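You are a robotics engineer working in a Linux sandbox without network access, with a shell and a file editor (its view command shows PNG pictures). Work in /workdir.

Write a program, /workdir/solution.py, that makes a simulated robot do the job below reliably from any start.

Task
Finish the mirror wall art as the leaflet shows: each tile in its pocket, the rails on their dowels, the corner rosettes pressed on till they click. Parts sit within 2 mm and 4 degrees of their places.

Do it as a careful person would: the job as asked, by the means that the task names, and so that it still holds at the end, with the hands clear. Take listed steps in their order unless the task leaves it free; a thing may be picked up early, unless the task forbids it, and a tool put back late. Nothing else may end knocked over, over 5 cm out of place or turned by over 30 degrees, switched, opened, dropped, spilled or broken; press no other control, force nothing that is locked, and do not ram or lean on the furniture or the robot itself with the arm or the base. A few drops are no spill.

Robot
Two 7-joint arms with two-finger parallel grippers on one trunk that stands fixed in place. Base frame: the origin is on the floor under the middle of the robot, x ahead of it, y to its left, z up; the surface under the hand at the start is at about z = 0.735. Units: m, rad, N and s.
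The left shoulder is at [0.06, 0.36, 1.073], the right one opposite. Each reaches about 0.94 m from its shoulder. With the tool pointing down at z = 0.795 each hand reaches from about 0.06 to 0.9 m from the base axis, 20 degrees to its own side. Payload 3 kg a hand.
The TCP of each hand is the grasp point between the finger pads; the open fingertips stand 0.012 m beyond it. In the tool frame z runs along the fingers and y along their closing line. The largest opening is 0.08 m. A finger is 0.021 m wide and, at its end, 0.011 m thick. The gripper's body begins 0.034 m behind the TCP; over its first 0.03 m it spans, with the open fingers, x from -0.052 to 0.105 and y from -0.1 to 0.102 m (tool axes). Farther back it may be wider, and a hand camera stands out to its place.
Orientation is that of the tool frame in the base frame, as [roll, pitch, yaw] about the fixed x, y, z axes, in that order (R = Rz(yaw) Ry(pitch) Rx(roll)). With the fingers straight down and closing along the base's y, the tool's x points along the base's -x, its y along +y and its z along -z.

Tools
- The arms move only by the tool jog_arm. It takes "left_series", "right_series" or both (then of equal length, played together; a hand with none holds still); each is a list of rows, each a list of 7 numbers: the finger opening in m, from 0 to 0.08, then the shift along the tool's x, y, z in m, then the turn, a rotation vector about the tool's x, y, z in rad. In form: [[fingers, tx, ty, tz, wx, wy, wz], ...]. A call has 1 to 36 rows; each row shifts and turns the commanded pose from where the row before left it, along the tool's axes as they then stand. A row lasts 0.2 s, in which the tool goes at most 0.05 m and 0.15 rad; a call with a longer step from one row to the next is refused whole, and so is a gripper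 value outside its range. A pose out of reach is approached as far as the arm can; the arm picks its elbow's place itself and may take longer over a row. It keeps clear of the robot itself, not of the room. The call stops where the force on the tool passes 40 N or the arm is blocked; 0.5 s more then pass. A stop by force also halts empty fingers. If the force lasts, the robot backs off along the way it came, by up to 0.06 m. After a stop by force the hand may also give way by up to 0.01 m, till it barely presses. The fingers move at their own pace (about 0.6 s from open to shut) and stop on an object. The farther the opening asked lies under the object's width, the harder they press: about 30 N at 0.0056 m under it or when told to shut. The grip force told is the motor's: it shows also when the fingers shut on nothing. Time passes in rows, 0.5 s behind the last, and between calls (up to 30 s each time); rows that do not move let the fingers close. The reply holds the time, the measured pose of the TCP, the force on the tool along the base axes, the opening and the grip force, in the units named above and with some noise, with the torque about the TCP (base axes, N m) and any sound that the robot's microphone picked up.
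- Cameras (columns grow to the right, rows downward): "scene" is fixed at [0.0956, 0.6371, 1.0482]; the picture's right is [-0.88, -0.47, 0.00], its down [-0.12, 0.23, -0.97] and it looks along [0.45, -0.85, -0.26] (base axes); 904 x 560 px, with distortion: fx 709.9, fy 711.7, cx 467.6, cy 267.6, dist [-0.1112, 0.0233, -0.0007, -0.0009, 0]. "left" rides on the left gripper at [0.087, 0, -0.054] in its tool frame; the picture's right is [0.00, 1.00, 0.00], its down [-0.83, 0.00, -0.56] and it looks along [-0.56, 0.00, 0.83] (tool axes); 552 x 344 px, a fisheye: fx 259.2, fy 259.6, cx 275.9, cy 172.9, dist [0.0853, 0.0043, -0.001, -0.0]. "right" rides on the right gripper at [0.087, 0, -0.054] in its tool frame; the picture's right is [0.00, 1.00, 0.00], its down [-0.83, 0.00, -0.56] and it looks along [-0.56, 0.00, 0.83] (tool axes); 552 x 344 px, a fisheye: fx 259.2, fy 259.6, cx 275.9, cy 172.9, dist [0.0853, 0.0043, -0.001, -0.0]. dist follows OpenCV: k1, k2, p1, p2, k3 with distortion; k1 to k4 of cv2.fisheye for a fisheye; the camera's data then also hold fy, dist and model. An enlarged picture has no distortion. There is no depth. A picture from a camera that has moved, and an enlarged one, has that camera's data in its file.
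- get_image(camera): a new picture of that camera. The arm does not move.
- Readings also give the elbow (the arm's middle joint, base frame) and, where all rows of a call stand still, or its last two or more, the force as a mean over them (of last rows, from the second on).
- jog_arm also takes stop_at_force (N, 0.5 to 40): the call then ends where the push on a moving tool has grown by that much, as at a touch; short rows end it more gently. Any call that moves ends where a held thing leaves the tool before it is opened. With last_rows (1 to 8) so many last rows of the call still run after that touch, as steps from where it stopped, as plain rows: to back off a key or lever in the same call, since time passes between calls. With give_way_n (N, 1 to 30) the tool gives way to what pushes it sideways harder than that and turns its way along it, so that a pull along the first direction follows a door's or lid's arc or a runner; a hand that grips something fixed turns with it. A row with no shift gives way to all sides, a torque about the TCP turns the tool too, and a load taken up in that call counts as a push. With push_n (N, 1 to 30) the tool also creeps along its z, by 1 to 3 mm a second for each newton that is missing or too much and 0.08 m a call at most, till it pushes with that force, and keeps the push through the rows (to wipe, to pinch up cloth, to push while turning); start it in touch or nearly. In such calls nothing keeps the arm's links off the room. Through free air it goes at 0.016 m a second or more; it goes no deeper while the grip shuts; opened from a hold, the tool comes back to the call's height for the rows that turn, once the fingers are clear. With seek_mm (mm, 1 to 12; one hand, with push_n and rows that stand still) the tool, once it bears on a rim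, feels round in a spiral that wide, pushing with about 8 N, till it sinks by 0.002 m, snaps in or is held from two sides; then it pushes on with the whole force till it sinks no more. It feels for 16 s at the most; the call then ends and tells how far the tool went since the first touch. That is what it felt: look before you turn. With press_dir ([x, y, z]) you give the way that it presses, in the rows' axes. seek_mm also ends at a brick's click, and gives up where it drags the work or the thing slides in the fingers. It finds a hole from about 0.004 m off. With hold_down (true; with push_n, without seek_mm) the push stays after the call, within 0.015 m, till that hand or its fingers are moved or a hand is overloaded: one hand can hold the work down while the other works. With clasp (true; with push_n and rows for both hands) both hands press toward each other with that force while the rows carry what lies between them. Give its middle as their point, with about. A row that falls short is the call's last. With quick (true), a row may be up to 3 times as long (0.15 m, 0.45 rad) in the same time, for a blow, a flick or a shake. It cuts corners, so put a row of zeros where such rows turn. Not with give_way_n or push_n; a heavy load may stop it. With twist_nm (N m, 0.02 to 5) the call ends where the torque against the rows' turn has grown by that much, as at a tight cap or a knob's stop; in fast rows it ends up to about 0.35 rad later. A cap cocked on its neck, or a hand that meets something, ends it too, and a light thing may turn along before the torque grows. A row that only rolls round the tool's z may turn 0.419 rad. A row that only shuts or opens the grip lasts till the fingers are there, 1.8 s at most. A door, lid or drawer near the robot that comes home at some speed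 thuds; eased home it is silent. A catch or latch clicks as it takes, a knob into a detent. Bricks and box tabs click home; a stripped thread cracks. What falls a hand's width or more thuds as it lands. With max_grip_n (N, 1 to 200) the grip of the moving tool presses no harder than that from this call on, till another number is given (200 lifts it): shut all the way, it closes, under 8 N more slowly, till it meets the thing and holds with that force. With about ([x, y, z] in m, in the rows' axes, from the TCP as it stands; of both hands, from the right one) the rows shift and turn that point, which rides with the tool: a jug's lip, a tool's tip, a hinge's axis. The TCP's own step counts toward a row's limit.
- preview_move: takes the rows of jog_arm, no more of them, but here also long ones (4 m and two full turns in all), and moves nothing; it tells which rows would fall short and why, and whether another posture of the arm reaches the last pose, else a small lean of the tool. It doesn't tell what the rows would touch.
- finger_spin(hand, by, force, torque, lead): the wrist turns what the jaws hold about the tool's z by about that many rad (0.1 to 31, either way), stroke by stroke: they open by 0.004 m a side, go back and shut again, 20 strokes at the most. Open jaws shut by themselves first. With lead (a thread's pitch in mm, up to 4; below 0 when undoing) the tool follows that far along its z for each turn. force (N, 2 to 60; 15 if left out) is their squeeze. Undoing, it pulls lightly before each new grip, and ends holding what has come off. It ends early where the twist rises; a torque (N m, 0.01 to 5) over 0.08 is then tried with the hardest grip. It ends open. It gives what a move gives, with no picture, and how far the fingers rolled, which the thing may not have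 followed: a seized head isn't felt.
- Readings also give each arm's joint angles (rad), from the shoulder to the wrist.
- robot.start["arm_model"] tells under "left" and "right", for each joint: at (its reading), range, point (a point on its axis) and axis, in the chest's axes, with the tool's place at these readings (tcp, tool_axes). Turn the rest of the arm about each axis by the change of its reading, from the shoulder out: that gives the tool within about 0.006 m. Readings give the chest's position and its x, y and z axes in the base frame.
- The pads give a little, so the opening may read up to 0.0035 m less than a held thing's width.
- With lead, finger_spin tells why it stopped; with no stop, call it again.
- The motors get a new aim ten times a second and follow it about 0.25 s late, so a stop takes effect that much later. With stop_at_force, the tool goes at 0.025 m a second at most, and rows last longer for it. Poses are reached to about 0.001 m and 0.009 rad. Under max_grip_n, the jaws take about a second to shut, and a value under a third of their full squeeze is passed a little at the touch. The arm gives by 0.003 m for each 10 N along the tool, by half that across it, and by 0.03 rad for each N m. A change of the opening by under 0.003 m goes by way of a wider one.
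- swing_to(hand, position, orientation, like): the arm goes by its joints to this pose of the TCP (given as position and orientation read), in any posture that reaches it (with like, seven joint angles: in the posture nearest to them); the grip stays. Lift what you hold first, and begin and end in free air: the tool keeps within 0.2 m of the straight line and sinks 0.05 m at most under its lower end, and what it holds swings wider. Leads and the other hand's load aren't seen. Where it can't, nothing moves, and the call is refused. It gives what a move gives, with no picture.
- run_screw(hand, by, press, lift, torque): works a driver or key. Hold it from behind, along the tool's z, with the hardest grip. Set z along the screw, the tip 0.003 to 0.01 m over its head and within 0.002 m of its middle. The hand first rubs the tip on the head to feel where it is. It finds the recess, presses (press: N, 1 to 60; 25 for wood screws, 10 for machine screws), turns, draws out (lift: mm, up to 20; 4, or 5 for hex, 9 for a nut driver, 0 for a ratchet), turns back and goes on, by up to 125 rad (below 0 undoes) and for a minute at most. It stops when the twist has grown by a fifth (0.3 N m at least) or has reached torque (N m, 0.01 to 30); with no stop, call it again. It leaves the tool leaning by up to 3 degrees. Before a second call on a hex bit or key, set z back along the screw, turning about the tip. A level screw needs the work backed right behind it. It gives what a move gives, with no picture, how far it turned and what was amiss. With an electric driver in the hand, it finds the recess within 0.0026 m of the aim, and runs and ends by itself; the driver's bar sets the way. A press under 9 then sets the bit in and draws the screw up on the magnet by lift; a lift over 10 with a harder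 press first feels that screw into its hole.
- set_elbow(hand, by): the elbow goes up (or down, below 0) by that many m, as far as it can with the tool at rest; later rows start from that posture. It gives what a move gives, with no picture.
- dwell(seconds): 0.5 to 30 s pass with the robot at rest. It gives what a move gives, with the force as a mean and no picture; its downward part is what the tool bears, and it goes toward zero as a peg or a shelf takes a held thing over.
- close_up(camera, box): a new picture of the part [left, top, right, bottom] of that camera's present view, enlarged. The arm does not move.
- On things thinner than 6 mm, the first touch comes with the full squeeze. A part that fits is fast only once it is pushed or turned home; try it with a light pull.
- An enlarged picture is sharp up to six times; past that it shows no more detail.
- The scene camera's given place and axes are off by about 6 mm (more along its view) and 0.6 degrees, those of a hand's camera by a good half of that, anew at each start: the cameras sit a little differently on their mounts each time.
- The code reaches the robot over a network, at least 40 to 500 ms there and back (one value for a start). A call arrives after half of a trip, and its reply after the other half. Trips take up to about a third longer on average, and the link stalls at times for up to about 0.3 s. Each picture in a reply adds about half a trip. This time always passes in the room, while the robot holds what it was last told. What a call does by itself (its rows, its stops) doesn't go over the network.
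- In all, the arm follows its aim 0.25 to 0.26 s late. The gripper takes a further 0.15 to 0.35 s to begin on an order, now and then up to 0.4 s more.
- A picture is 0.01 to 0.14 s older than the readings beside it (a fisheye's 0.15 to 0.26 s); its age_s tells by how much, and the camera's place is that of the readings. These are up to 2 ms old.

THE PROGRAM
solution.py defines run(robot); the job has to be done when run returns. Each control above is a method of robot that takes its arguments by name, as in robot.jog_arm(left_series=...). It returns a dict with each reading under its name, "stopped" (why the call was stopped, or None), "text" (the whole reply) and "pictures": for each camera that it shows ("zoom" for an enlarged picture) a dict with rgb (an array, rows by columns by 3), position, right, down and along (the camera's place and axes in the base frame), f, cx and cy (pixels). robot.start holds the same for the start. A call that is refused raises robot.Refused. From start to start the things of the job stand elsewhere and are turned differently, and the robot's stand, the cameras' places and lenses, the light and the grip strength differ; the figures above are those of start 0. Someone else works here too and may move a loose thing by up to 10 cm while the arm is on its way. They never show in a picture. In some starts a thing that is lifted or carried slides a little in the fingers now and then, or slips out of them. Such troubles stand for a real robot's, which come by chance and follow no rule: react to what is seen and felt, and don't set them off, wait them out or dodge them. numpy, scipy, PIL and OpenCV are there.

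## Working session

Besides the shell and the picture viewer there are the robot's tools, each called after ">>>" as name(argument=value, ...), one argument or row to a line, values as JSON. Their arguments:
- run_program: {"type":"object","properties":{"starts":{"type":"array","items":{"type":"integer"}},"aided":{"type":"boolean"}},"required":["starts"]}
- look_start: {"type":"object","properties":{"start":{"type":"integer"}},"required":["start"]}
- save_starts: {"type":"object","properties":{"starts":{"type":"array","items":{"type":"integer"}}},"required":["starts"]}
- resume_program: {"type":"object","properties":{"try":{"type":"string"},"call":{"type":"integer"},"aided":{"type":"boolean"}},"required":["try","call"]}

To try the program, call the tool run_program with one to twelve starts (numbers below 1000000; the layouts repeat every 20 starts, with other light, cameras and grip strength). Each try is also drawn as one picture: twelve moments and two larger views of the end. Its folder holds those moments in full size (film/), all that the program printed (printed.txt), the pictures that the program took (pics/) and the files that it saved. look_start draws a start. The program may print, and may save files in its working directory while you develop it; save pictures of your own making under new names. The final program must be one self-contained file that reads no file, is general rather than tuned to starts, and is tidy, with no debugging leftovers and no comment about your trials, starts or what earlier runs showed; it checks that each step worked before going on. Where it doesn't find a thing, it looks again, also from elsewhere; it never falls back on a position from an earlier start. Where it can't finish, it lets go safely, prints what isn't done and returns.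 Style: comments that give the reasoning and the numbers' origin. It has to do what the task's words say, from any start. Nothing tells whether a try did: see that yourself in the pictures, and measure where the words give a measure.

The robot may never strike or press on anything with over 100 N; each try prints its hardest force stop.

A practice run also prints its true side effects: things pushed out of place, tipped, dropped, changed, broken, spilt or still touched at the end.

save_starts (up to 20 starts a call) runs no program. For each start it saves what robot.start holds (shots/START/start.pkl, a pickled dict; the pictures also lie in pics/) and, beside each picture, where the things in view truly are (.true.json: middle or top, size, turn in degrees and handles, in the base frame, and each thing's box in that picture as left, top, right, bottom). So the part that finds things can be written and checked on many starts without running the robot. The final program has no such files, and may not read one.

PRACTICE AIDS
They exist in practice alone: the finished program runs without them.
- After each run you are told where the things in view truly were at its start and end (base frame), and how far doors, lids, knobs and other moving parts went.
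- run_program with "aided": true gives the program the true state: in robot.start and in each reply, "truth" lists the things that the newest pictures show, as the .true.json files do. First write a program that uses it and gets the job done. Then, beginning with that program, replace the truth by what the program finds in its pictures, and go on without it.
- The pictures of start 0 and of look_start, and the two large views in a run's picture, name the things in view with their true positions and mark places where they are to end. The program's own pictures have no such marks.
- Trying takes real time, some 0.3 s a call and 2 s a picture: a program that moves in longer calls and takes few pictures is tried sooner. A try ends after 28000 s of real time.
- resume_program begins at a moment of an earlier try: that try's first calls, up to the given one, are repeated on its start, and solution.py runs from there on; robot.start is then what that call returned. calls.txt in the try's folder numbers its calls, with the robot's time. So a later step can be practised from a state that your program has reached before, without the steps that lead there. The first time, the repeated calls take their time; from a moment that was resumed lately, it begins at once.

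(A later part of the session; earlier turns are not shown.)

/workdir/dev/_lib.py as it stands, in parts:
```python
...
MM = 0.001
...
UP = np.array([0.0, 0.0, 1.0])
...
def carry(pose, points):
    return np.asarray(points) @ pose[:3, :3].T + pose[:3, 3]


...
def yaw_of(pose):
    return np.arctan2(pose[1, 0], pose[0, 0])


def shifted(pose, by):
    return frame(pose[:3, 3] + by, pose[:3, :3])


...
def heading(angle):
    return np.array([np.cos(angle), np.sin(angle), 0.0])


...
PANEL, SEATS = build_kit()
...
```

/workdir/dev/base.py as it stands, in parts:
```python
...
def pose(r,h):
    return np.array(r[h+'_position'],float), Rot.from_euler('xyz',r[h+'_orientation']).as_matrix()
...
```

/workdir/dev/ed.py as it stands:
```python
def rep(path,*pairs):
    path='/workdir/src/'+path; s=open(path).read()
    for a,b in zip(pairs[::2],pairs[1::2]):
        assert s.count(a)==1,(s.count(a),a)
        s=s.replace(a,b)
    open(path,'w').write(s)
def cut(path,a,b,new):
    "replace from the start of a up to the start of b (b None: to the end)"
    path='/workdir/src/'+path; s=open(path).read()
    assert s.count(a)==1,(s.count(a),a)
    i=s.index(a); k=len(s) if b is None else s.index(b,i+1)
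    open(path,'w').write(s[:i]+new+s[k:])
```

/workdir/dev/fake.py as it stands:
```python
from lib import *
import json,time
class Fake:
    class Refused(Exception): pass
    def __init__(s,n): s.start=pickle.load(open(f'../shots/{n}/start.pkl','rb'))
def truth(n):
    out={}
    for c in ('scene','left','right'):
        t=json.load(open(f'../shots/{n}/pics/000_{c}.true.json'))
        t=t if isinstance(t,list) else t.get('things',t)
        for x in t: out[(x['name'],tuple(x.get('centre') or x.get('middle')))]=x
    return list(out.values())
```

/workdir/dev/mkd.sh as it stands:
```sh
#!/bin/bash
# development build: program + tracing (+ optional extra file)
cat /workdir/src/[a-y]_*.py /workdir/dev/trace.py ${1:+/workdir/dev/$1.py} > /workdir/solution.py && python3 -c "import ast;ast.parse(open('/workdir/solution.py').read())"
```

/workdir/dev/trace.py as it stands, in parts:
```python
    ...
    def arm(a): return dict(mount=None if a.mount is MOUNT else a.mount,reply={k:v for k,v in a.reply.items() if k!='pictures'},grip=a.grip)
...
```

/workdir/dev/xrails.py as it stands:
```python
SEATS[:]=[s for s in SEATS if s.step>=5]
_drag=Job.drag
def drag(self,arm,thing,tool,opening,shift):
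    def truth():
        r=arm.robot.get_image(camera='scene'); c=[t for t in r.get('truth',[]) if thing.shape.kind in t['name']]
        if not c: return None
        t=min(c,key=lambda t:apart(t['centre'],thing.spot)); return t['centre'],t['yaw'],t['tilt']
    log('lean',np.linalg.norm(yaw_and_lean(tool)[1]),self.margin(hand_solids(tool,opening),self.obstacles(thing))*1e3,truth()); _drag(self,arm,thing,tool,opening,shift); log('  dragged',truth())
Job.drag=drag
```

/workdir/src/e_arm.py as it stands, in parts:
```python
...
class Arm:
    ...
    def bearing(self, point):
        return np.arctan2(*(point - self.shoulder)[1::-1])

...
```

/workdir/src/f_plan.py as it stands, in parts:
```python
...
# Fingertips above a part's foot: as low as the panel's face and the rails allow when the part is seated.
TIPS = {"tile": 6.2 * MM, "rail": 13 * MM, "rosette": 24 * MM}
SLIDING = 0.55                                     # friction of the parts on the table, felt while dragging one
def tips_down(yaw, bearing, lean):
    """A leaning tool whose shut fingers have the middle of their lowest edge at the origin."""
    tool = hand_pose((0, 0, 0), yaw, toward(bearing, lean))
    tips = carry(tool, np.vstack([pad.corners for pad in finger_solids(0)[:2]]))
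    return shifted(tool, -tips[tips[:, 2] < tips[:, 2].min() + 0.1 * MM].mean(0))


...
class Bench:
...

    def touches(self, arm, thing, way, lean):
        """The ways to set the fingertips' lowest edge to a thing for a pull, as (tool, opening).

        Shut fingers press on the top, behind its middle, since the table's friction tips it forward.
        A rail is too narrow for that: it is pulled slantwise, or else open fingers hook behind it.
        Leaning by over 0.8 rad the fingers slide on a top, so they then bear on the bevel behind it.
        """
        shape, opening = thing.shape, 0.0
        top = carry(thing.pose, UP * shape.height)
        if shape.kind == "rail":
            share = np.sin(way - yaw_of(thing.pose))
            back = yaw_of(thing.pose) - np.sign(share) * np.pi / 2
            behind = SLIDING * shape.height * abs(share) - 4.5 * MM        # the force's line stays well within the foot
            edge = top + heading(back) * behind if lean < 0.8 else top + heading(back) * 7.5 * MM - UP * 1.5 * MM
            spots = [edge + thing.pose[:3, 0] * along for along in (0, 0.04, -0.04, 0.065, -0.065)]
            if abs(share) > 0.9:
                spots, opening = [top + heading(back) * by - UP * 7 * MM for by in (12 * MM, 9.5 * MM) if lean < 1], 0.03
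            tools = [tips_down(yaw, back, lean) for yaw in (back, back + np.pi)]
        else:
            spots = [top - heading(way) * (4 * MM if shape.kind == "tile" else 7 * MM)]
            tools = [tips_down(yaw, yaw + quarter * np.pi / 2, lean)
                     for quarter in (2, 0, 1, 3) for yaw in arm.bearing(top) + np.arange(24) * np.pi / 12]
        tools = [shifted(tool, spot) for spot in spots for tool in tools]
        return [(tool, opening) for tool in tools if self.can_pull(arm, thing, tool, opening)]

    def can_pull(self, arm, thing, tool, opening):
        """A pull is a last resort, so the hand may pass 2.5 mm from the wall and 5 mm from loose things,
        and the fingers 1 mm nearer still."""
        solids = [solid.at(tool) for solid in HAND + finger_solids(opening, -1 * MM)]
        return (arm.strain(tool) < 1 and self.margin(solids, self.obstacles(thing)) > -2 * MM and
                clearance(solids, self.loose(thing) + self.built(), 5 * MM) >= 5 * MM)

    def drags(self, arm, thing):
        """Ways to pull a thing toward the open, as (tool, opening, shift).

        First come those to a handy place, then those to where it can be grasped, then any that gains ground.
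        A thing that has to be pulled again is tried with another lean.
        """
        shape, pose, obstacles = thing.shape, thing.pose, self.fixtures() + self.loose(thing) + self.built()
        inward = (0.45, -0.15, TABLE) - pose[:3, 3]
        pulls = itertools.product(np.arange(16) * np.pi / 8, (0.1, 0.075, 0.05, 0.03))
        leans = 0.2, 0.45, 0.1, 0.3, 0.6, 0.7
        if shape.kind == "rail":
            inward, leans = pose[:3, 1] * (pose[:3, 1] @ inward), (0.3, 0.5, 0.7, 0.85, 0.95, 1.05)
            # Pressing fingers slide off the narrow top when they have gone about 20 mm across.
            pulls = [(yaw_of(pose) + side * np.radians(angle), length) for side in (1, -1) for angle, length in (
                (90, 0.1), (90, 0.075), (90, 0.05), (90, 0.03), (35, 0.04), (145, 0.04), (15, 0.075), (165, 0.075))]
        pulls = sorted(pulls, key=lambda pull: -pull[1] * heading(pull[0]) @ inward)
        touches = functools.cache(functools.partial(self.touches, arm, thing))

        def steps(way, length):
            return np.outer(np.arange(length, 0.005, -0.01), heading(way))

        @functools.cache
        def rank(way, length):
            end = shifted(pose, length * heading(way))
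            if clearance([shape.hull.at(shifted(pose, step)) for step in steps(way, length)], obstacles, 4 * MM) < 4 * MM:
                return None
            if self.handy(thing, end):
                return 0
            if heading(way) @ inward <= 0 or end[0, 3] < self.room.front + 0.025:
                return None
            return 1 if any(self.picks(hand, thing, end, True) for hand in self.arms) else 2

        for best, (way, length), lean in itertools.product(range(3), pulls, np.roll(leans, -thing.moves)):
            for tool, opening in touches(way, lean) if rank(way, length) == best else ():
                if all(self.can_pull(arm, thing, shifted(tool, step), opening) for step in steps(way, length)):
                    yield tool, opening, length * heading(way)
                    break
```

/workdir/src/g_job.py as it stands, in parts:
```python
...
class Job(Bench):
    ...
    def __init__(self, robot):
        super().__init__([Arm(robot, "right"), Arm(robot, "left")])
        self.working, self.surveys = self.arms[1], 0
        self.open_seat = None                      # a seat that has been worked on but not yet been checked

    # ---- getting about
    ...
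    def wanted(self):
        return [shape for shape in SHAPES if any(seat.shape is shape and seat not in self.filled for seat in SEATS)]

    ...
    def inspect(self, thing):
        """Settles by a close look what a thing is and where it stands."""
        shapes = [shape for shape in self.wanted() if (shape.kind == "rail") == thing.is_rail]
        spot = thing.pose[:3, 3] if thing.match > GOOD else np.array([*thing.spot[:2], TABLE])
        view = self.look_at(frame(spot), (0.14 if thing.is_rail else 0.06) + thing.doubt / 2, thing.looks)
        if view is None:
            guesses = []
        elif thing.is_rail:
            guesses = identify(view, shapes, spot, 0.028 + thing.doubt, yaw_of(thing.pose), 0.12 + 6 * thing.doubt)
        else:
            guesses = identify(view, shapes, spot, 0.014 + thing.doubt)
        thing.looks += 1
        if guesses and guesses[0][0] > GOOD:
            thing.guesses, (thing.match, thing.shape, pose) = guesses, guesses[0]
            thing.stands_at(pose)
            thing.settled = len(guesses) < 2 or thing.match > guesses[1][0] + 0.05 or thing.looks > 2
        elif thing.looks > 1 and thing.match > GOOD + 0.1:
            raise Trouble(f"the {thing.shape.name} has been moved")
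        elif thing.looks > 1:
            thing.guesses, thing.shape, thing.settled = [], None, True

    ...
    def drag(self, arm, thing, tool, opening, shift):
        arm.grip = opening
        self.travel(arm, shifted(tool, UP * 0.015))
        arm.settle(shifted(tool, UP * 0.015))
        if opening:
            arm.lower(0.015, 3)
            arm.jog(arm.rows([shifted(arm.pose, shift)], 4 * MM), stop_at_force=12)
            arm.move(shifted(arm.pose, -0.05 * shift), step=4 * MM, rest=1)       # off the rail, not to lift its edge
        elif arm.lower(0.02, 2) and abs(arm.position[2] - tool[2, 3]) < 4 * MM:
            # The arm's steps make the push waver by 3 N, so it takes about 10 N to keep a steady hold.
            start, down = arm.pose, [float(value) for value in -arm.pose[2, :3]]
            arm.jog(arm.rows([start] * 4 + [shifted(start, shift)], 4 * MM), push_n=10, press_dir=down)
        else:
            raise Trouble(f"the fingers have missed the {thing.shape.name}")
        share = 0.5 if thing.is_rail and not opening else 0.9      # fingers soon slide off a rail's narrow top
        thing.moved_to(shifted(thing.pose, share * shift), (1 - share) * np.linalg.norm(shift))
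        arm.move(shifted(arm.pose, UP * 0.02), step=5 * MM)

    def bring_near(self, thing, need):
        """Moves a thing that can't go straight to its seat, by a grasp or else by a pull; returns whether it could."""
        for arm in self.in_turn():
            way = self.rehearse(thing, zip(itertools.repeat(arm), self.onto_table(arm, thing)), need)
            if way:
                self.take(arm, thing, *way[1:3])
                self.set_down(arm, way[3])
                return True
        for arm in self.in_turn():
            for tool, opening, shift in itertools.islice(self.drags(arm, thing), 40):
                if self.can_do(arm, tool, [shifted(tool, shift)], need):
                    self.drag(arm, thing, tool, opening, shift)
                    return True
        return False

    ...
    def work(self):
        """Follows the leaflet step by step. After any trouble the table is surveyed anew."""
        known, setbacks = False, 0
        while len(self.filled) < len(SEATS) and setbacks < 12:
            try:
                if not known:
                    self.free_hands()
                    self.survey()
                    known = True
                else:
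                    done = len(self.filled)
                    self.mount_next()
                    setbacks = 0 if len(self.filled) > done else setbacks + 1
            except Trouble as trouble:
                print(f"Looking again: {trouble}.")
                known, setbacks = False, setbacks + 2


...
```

```bash
cd /workdir/dev; cat > _e.py <<'EOF'
from ed import *
cut('f_plan.py','    def touches(self','    def can_pull(self','''    def touches(self, arm, thing, way, lean):
        """The ways to set the fingertips' lowest edge to a thing for a pull, as (tool, opening).

        For a pull square to a long side, open fingers hook behind that side. Otherwise shut fingers press
        on the top, behind its middle, since the table's friction tips the thing forward.
        Leaning by over 0.8 rad the fingers slide on a rail's top, so they then bear on the bevel behind it.
        """
        shape, opening = thing.shape, 0.0
        top, share = carry(thing.pose, UP * shape.height), np.sin(way - yaw_of(thing.pose))
        back = yaw_of(thing.pose) - np.sign(share) * np.pi / 2
        tools = [tips_down(yaw, back, lean) for yaw in (back, back + np.pi)]
        if shape.period and abs(share) > 0.99:
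            spots = [top + heading(back) * (shape.width / 2 + by) - UP * 7 * MM for by in (3 * MM, 0.5 * MM) if lean < 1]
            opening = 0.03 if shape.kind == "rail" else 8 * MM
        elif shape.kind == "rail":
            behind = SLIDING * shape.height * abs(share) - 4.5 * MM        # the force's line stays well within the foot
            edge = top + heading(back) * behind if lean < 0.8 else top + heading(back) * 7.5 * MM - UP * 1.5 * MM
            spots = [edge + thing.pose[:3, 0] * along for along in (0, 0.04, -0.04, 0.065, -0.065)]
        else:
            spots = [top - heading(way) * (4 * MM if shape.kind == "tile" else 7 * MM)]
            tools = [tips_down(yaw, yaw + quarter * np.pi / 2, lean)
                     for quarter in (2, 0, 1, 3) for yaw in arm.bearing(top) + np.arange(24) * np.pi / 12]
        tools = [shifted(tool, spot) for spot in spots for tool in tools]
        return [(tool, opening) for tool in tools if self.can_pull(arm, thing, tool, opening)]

''')
rep('f_plan.py','''    def drags(self, arm, thing):
''','''    def drags(self, arm, thing, tries):
''','''        A thing that has to be pulled again is tried with another lean.
''','''        Pressing fingers may slide, so a hook counts threefold, and each new try begins with another lean.
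''','''        pulls = itertools.product(np.arange(16) * np.pi / 8, (0.1, 0.075, 0.05, 0.03))
''','''        pulls = itertools.product(np.arange(16) * 22.5 - 180, (0.1, 0.075, 0.05, 0.03))
''','''            pulls = [(yaw_of(pose) + side * np.radians(angle), length) for side in (1, -1) for angle, length in (
                (90, 0.1), (90, 0.075), (90, 0.05), (90, 0.03), (35, 0.04), (145, 0.04), (15, 0.075), (165, 0.075))]
        pulls = sorted(pulls, key=lambda pull: -pull[1] * heading(pull[0]) @ inward)
''','''            pulls = [(side * angle, length) for side in (1, -1) for angle, length in (
                (90, 0.1), (90, 0.075), (90, 0.05), (90, 0.03), (35, 0.04), (145, 0.04), (15, 0.075), (165, 0.075))]
        pulls = [(yaw_of(pose) + np.radians(angle), length, 3 if abs(angle) == 90 else 1) for angle, length in pulls]
        pulls.sort(key=lambda pull: -pull[2] * pull[1] * heading(pull[0]) @ inward)
''','''        for best, (way, length), lean in itertools.product(range(3), pulls, np.roll(leans, -thing.moves)):
''','''        for best, (way, length, _), lean in itertools.product(range(3), pulls, np.roll(leans, -tries)):
''','''TIPS = {"tile": 6.2 * MM, "rail": 13 * MM, "rosette": 24 * MM}''','''TIPS = {"tile": 6.8 * MM, "rail": 13.6 * MM, "rosette": 24 * MM}''')
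rep('g_job.py','''self.drags(arm, thing), 40)''','''self.drags(arm, thing, self.setbacks), 40)''',
'''        self.working, self.surveys = self.arms[1], 0
''','''        self.working, self.surveys = self.arms[1], 0
        self.setbacks = 0                          # since a part last went in
''','''        known, setbacks = False, 0
        while len(self.filled) < len(SEATS) and setbacks < 12:
''','''        known = False
        while len(self.filled) < len(SEATS) and self.setbacks < 18:
''','''setbacks = 0 if len(self.filled) > done else setbacks + 1''','''self.setbacks = 0 if len(self.filled) > done else self.setbacks + 1''',
'''known, setbacks = False, setbacks + 2''','''known, self.setbacks = False, self.setbacks + 2''',
'''        share = 0.5 if thing.is_rail and not opening else 0.9      # fingers soon slide off a rail's narrow top
''','''        share = 0.9 if opening else 0.5            # pressing fingers may slide by any part of the stroke
''','''        shapes = [shape for shape in self.wanted() if (shape.kind == "rail") == thing.is_rail]
''','''        shapes = [shape for shape in self.wanted() if (shape.kind == "rail") == thing.is_rail]
        shapes = [thing.shape] if thing.doubt > 0.01 else shapes   # a wide search also meets other parts
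''')
EOF
python3 _e.py; grep -n "drags(\|setbacks\|moves" kin2.py stuck.py fake.py st2.py xdrag.py xrails.py an35.py 2>/dev/null | cut -c1-200; cat kin2.py | head -90
```

```text
stuck.py:9:    pickle.dump(([SEATS.index(s) for s in j.filled],[(t.shape and t.shape.name,t.pose,t.solid.corners,t.settled,t.moves) for t in j.things],j.bot.q,j.bot.pose,j.working.side),open(f'stuck{n
stuck.py:12:    for name,p,c,settled,moves in th:
stuck.py:13:        t=Thing([(0.8,NAMES[name],p)] if name else [],Solid(c)); t.settled=True; t.moves=moves; j.things.append(t)
an35.py:12:        dr=list(itertools.islice(j.drags(a,t),30))
"offline kinematic run of the job on the surveyed layouts"
from st2 import *
from fake import truth
import _lib as L,time,io
NAMES={x.name:x for x in SHAPES}
def parts(a,q,poses,obst):
    K=a.linkage; qs=[]
    for p in poses: q=K.step(K.step(q,p),p); qs.append(q[0])
    qs=np.array(qs); tools,points,axes=K.place(qs)
    balls=np.array([points[:,3]+side*axes[:,3] for side in (-0.055,0.055)]+[points[:,5]-back*K.forward*axes[:,4]+side*axes[:,5] for back,side in ((0,0),(0,0.075),(0.1,0.06),(0.24,0))])
    G=np.array([o.heights(balls).max(-1) for o in obst])-0.065
    m=np.linalg.norm(K.errors(tools,np.array(poses))*np.repeat([1,.2],3),axis=1)
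    return G.min(),m.max(),(m*(np.array(poses)[:,2,3]<CRUISE+.01)).max(),tuple(int(i) for i in np.unravel_index(G.argmin(),G.shape)[:2]),qs
class Bot:
    class Refused(Exception): pass
    def __init__(s,n):
        s.start=pickle.load(open(rundir(n)+'/start.pkl','rb')); s.out=[]; s.worst=1; s.hand=1; s.swings=0; s.raises=0; s.seq=''
    def reply(s):
        r=dict(stopped=None)
        for a in (s.j.left,s.j.right):
            p=s.pose[a.side]; r.update({a.side+'_position':p[:3,3],a.side+'_orientation':Rotation.from_matrix(p[:3,:3]).as_euler('xyz'),a.side+'_grip_width':a.load.shape.width if a.load else a.grip,a.side+'_joint angles':s.q[a.side][0]})
        return r
    def jog_arm(s,**k):
        side='left' if 'left_series' in k else 'right'; a=getattr(s.j,side); poses=[s.pose[side]]
        for row in k[side+'_series']: poses.append(poses[-1]@nudge(np.array(row[1:])))
        gap,miss,low,who,qs=parts(a,s.q[side],poses,s.j.obstacles(a.load)); s.q[side]=qs[-1:]; lw=gap
        s.pose[side]=poses[-1]
        body=HAND+([a.load.shape.hull.at(a.held)] if a.load else [])
        h=min(clearance([b.at(p) for b in body],s.j.fixtures(),.02) for p in poses)
        if gap<0 or low>.002 or miss>.012 or h<0.003: s.out.append(f'  !! {side} gap {gap:.3f}@{who} miss {miss:.3f} low {low:.3f} hand {h:.3f} from {poses[0][:3,3].round(2)} to {poses[-1][:3,3].round(2)} q {s.q[side][0].round(1)} load {a.load and a.load.shape.name}')
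        s.worst=min(s.worst,lw); return s.reply()
    def swing_to(s,hand,position,orientation,like):
        s.q[hand]=np.array([like]); s.pose[hand]=frame(position,Rotation.from_euler('xyz',orientation).as_matrix()); s.swings+=1; return s.reply()
    def set_elbow(s,hand,by):
        a=getattr(s.j,hand); q=s.q[hand]; p=s.pose[hand]; s.raises+=1
        for _ in range(30):
            c=np.vstack([q+d*np.array([-1,0,1,0,1,0,0]) for d in (0,.08,-.08)]); c=a.linkage.step(a.linkage.step(c,p),p); q=c[[a.linkage.place(c)[1][:,3,2].argmax()]]
        s.q[hand]=q; s.out.append('  raise elbow'); return s.reply()
    def preview_move(s,**k):
        if len(list(k.values())[0])>36: s.out.append('  preview too long'); raise s.Refused()
        return {}
def build(n):
    s=state(n); b=Bot(n); j=b.j=KJob(b); j.bot=b; j.right,j.left=j.arms
    j.panel=s['panel']; j.room=r=Room.__new__(Room); j.working=j.right
    for k,v in s['room'].items(): setattr(r,k,np.unpackbits(v)[:PLAN.shape[0]*PLAN.shape[1]].reshape(PLAN.shape[:2])>0 if getattr(v,'dtype',0)==np.uint8 else v)
    r.wall=Solid(s['wall']); r.slab=block((-1,2),(-2,2),(0,TABLE)); r.leaflets=[Solid(c) for c in s['leaflets']]
    tr=[t for t in truth(n)]; done=set()
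    for g,c,settled,looks,m,name,pose in pickle.load(open(f'things{n}.pkl','rb')):
        t=Thing([(a,NAMES[b_],p) for a,b_,p in g],Solid(c)); t.match,t.shape,t.pose=m,NAMES.get(name),pose
        near=min(tr,key=lambda x:apart(x['centre'],t.spot))
        if not(settled and name):
            if apart(near['centre'],t.spot)<0.011 and 'panel' not in near['name']:
                sh=min(SHAPES,key=lambda x:abs(np.ptp(x.corners[:,0])-near['size'][0])+abs(x.width-near['size'][1])+(x.kind=='tile' and x.colour not in near['name']))
                t=Thing([(0.8,sh,flat(*near['centre'][:2],np.radians(near['yaw'])))])
            elif name=='rosette' and m>0.55: pass
            else: t.shape=None; t.guesses=[]; t.settled=True
        j.things.append(t)
    for a in (j.left,j.right): a.read(s[a.side]['reply']); a.mount=MOUNT.copy()
    b.q={a.side:a.joints[None] for a in (j.left,j.right)}; b.pose={a.side:a.pose for a in (j.left,j.right)}
    return j
def _look(self,points=None): self.robot.looks=getattr(self.robot,'looks',0)+1; return 1
Arm.look=_look
L.fit_pose=lambda v,m,p,*a:(p,1)
L.calibrate=lambda s,p,k:(MOUNT.copy(),p,0)
class KJob(Job):
    def survey(s): pass
    def inspect(s,t):
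        v=s.look_at(t.pose,(0.14 if t.is_rail else 0.06)+t.doubt/2,0); t.settled=True; t.doubt=0
        if v is None: s.bot.out.append(f'  !! no vantage {t.shape.name} {t.spot.round(2)}')
    def take(s,arm,t,grip,opening):
        arm.grip=opening; s.travel(arm,shifted(t.pose@grip,UP*HOVER)); arm.move(t.pose@grip,step=.005); arm.load,arm.held=t,inverse(grip)
        s.note=f"{t.shape.name} {t.spot[:2].round(2)} lean {np.linalg.norm(yaw_and_lean(arm.pose)[1]):.2f} open {(opening-t.shape.width)*1e3:.0f}"
    def insert(s,a,seat,goal):
        s.travel(a,shifted(goal@inverse(a.held),UP*(CRUISE-.01-goal[2,3]))); a.move(goal@inverse(a.held),step=.005); s.open_seat=seat; s.bot.seq+=a.side[0].upper()
        if 'lean 0.50' in s.note or 'open 4' in s.note: s.bot.out.append(f'  {a.side} {s.note} -> seat{SEATS.index(seat)}')
    def let_go(s,a): a.load=None; a.move(shifted(a.pose,UP*HOVER),step=.015)
    def turn_to(s,arm):
        if arm is not s.working: s.bot.seq+='|'
        Job.turn_to(s,arm)
    def track_panel(s,*a): pass
    def sits(s,*a): return True
    def set_down(s,arm,goal):
        s.travel(arm,goal@inverse(arm.held)); arm.load.moved_to(goal,0); arm.load=None; arm.move(shifted(arm.pose,UP*HOVER)); s.bot.out.append(f'  FERRY {arm.side} {s.note} -> {goal[:2,3].round(2)}')
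    def drag(s,arm,t,tool,opening,shift):
        arm.grip=opening; s.travel(arm,tool); arm.move(shifted(tool,shift),step=.005); arm.move(shifted(arm.pose,UP*.02))
        real=shift if opening or not t.is_rail else shift*min(1,0.012/abs(shift@t.pose[:3,1]))
        s.bot.out.append(f"  DRAG {arm.side} {t.shape.name} {t.spot[:2].round(3)} wall {(t.spot[1]-s.room.end+.002)*1e3:.0f} {'hook' if opening else 'press'} lean {np.linalg.norm(yaw_and_lean(tool)[1])*np.sign(tool[2,0]+1e-6):.2f} shift {(shift[:2]*1e3).round()}")
        t.moved_to(shifted(t.pose,real),0)
def one(n):
    j=build(n); t=time.process_time(); slow=0
```

```bash
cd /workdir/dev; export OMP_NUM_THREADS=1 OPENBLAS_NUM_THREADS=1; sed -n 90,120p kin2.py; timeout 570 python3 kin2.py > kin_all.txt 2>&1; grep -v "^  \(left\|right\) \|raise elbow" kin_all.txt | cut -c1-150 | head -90
```

```text
    j=build(n); t=time.process_time(); slow=0
    try:
        for a in j.arms:
            j.bot.looks=0; j.calibrate(a); j.bot.seq+=str(j.bot.looks)
        for k in range(40):
            if len(j.filled)==len(SEATS): break
            t0=time.process_time(); j.mount_next(); slow=max(slow,time.process_time()-t0)
        j.park(j.working)
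    except Trouble as e: j.bot.out.append(f'  TROUBLE {e}')
    return '\n'.join([f'L{n} filled {len(j.filled)} worst {j.bot.worst:.3f} swings {j.bot.swings} {j.bot.seq} cpu {time.process_time()-t:.0f} slowest {slow:.0f}']+(j.bot.out if len(j.bot.out)<11 else j.bot.out[:6]+['  ...%d'%len(j.bot.out)]+j.bot.out[-4:]))
if __name__=='__main__':
    from multiprocessing import Pool
    for r in Pool(2).imap(one,[int(a) for a in sys.argv[1:]] or range(20)): print(r,flush=True)
L0 filled 18 worst 0.046 swings 3 4|4L|RRRRRRRRRRRRRRRRR cpu 27 slowest 8
  DRAG right short rail [ 0.444 -0.598] wall 42 hook lean 0.85 shift [-29.  96.]
L1 filled 18 worst 0.031 swings 11 4|4LLL|RRRRRRRRRRRRRRR cpu 34 slowest 6
  FERRY right silver tile 57 x 20 [0.72 0.02] lean 0.37 open 12 -> [0.72 0.02]
  FERRY right black tile 55 x 24 [0.61 0.1 ] lean 0.75 open 12 -> [0.61 0.1 ]
  DRAG right short rail [ 0.466 -0.655] wall 34 hook lean 0.95 shift [-32.  95.]
  FERRY right rosette [ 0.63 -0.58] lean 0.00 open 12 -> [ 0.62 -0.5 ]
L2 filled 18 worst 0.026 swings 2 4|4|RRRRRR||R|L|RRRRRRRRRR cpu 23 slowest 4
  FERRY left silver tile 57 x 20 [0.74 0.13] lean 0.25 open 12 -> [0.66 0.14]
  DRAG right short rail [ 0.546 -0.556] wall 84 hook lean -0.30 shift [  1. 100.]
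  DRAG right short rail [ 0.54  -0.613] wall 27 hook lean 0.95 shift [-14.  99.]
L3 filled 18 worst 0.037 swings 6 4|4LL|RRRRR|L|RRRRRRRRRR cpu 27 slowest 7
  DRAG right silver tile 57 x 20 [0.831 0.016] wall 656 press lean 0.70 shift [-95. -32.]
  DRAG right gold tile 58 x 24 [ 0.732 -0.096] wall 544 hook lean -0.20 shift [-50.  -1.]
  DRAG right short rail [ 0.474 -0.539] wall 101 hook lean -0.30 shift [  3. 100.]
  DRAG right short rail [ 0.486 -0.597] wall 42 hook lean 0.85 shift [11. 99.]
L4 filled 18 worst 0.018 swings 11 4|4LLLLLLLLLL|R|L|RRRRR|L cpu 52 slowest 13
  DRAG left gold tile 47 x 20 [0.608 0.153] wall 794 press lean 0.30 shift [-70. -26.]
  DRAG left gold tile 47 x 20 [0.537 0.127] wall 768 press lean 0.20 shift [-21. -45.]
  FERRY right long rail [ 0.42 -0.51] lean 0.00 open 12 -> [ 0.5 -0.1]
  DRAG right short rail [ 0.428 -0.564] wall 77 hook lean -0.30 shift [ -9. 100.]
  DRAG right short rail [ 0.312 -0.623] wall 18 press lean 1.05 shift [31. 25.]
  DRAG right short rail [ 0.329 -0.61 ] wall 31 hook lean 0.95 shift [ -6. 100.]
L5 filled 18 worst 0.002 swings 2 4|4|RRRRRR|L|RRRRRRRRRRR cpu 17 slowest 1
  FERRY right gold tile 58 x 24 [0.72 0.1 ] lean 0.37 open 12 -> [0.66 0.1 ]
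  DRAG right short rail [ 0.505 -0.562] wall 78 hook lean -0.30 shift [ -8. 100.]
L6 filled 18 worst 0.027 swings 13 4|4LLLLL|R|LLLL|RRRRRRR|L cpu 68 slowest 33
  DRAG left silver tile 53 x 30 [ 0.555 -0.   ] wall 590 hook lean -0.20 shift [-99.  13.]
  FERRY right short rail [ 0.39 -0.48] lean 0.25 open 4 -> [ 0.38 -0.46]
  DRAG right short rail [ 0.377 -0.535] wall 55 hook lean 0.70 shift [-16.  99.]
  FERRY left rosette [0.65 0.09] lean 0.37 open 12 -> [0.62 0.1 ]
L7 filled 18 worst 0.012 swings 9 4|4LLLLLL|RRRRRRRRRRRR cpu 20 slowest 2
  FERRY left gold tile 47 x 20 [0.59 0.18] lean 0.25 open 12 -> [0.58 0.18]
  DRAG right gold tile 58 x 24 [0.7   0.119] wall 759 press lean -0.20 shift [-72. -69.]
  DRAG right short rail [ 0.441 -0.585] wall 55 hook lean 0.70 shift [ -8. 100.]
L8 filled 18 worst 0.045 swings 0 4|3L|RRR|L|R||RRRRRRRRRRRR cpu 16 slowest 1
  FERRY left silver tile 57 x 20 [0.86 0.02] lean 0.75 open 12 -> [0.66 0.06]
  DRAG right short rail [ 0.604 -0.63 ] wall 60 hook lean -0.30 shift [ -3. 100.]
L9 filled 18 worst 0.025 swings 5 4|4LLLLLLLL|RRRRRRRRRR cpu 18 slowest 1
  DRAG right black tile 55 x 24 [0.558 0.221] wall 861 hook lean -0.20 shift [-96. -28.]
  DRAG right short rail [ 0.445 -0.549] wall 91 hook lean -0.30 shift [-17.  98.]
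  DRAG right short rail [ 0.432 -0.613] wall 27 hook lean 0.95 shift [  6. 100.]
L10 filled 18 worst 0.040 swings 2 4|3|RRRRRRRRRRRRRRRRRR cpu 19 slowest 2
  DRAG right silver tile 45 x 24 [0.782 0.093] wall 784 press lean 0.60 shift [-90. -43.]
  DRAG right short rail [ 0.517 -0.633] wall 57 hook lean 0.70 shift [  4. 100.]
L11 filled 18 worst 0.021 swings 10 4|4LLLLLLLLLL|RRRRRRR|L cpu 34 slowest 15
  DRAG right short rail [ 0.315 -0.481] wall 109 hook lean 0.85 shift [ 8. 75.]
  DRAG right short rail [ 0.314 -0.561] wall 29 hook lean 0.95 shift [  5. 100.]
L12 filled 18 worst 0.012 swings 13 4|4L|RRRRRR|LL||L|RRRRRRR|L cpu 45 slowest 11
  FERRY right gold tile 58 x 24 [0.25 0.21] lean 0.00 open 12 -> [0.26 0.18]
  DRAG right long rail [ 0.37 -0.39] wall 201 press lean 0.50 shift [-33.  23.]
  DRAG right short rail [ 0.45  -0.521] wall 69 hook lean -0.30 shift [  2. 100.]
  !! left gap 0.098@(6, 0) miss 0.073 low 0.000 hand 0.020 from [ 0.25 -0.32  0.9 ] to [0.42 0.4  1.3 ] q [-0.4 -0.6  0.2  2.   0.1  1.7 -0.2] load No
L13 filled 18 worst 0.016 swings 12 4|4LL|RRRRRR|LL|RRRRRRR|L cpu 24 slowest 2
  DRAG right short rail [ 0.331 -0.489] wall 102 hook lean 0.70 shift [ -5. 100.]
  DRAG right short rail [ 0.38  -0.554] wall 36 hook lean 0.95 shift [-30.  95.]
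L14 filled 18 worst 0.021 swings 21 4|4LLL|R|L|RR|LLL|RR|L|RRRR|L cpu 48 slowest 8
  FERRY left black tile 61 x 30 [0.67 0.1 ] lean 0.00 open 12 -> [0.67 0.1 ]
  DRAG right short rail [ 0.228 -0.433] wall 157 hook lean -0.70 shift [50. -1.]
  DRAG right short rail [ 0.359 -0.517] wall 74 hook lean 0.85 shift [-19.  98.]
L15 filled 18 worst 0.028 swings 7 4|4LLLL|RRR|LL|RRRRRRRR|L cpu 21 slowest 2
  DRAG right black tile 40 x 20 [ 0.604 -0.289] wall 350 hook lean -0.20 shift [-50.  -7.]
  DRAG right short rail [ 0.41  -0.589] wall 51 hook lean 0.85 shift [  1. 100.]
L16 filled 18 worst 0.037 swings 4 4|4L|RRRRRRRRRRRRRRRRR cpu 24 slowest 4
  !! right gap 0.099@(4, 0) miss 0.000 low 0.000 hand 0.003 from [ 0.74 -0.02  0.75] to [ 0.48 -0.37  0.8 ] q [-0.1  0.2  0.1  2.6 -0.1  0.3  1.4] loa
  FERRY right short rail [ 0.43 -0.6 ] lean 0.00 open 12 -> [ 0.58 -0.5 ]
L17 filled 18 worst 0.034 swings 11 4|4LLL|RRRRRRRRRRRRRRR cpu 29 slowest 4
  DRAG left black tile 61 x 30 [0.678 0.139] wall 779 press lean -0.20 shift [-35. -94.]
  FERRY right silver tile 45 x 24 [0.56 0.21] lean 0.62 open 12 -> [0.54 0.18]
  DRAG right short rail [ 0.361 -0.578] wall 61 hook lean 0.70 shift [24. 97.]
L18 filled 18 worst 0.019 swings 12 4|4LLLLLLLLLL|RRRRRRR|L cpu 70 slowest 19
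  FERRY left silver tile 45 x 24 [0.63 0.15] lean 0.75 open 12 -> [0.62 0.1 ]
  DRAG right short rail [ 0.323 -0.54 ] wall 100 hook lean 0.70 shift [26. 97.]
  DRAG right short rail [ 0.376 -0.622] wall 18 press lean 1.05 shift [-31.  25.]
  DRAG right short rail [ 0.359 -0.609] wall 31 hook lean 0.95 shift [  5. 100.]
  !! right gap 0.032@(0, 0) miss 0.015 low 0.000 hand 0.020 from [ 0.56 -0.08  0.86] to [ 0.48 -0.25  1.01] q [ 1.3 -0.5 -1.   2.5 -0.5  1.   1. ] loa
  FERRY right rosette [ 0.5  -0.56] lean 0.25 open 12 -> [ 0.34 -0.42]
L19 filled 18 worst 0.057 swings 4 4|4LL|RRRR|L|RRRRRRRRRRR cpu 25 slowest 3
  FERRY left silver tile 57 x 20 [0.63 0.2 ] lean 0.13 open 12 -> [0.63 0.2 ]
  DRAG right short rail [ 0.521 -0.591] wall 49 hook lean -0.50 shift [23. 97.]
```

```bash
cd /workdir; dev/mkd.sh xtruth
```

```text
(no output)
```

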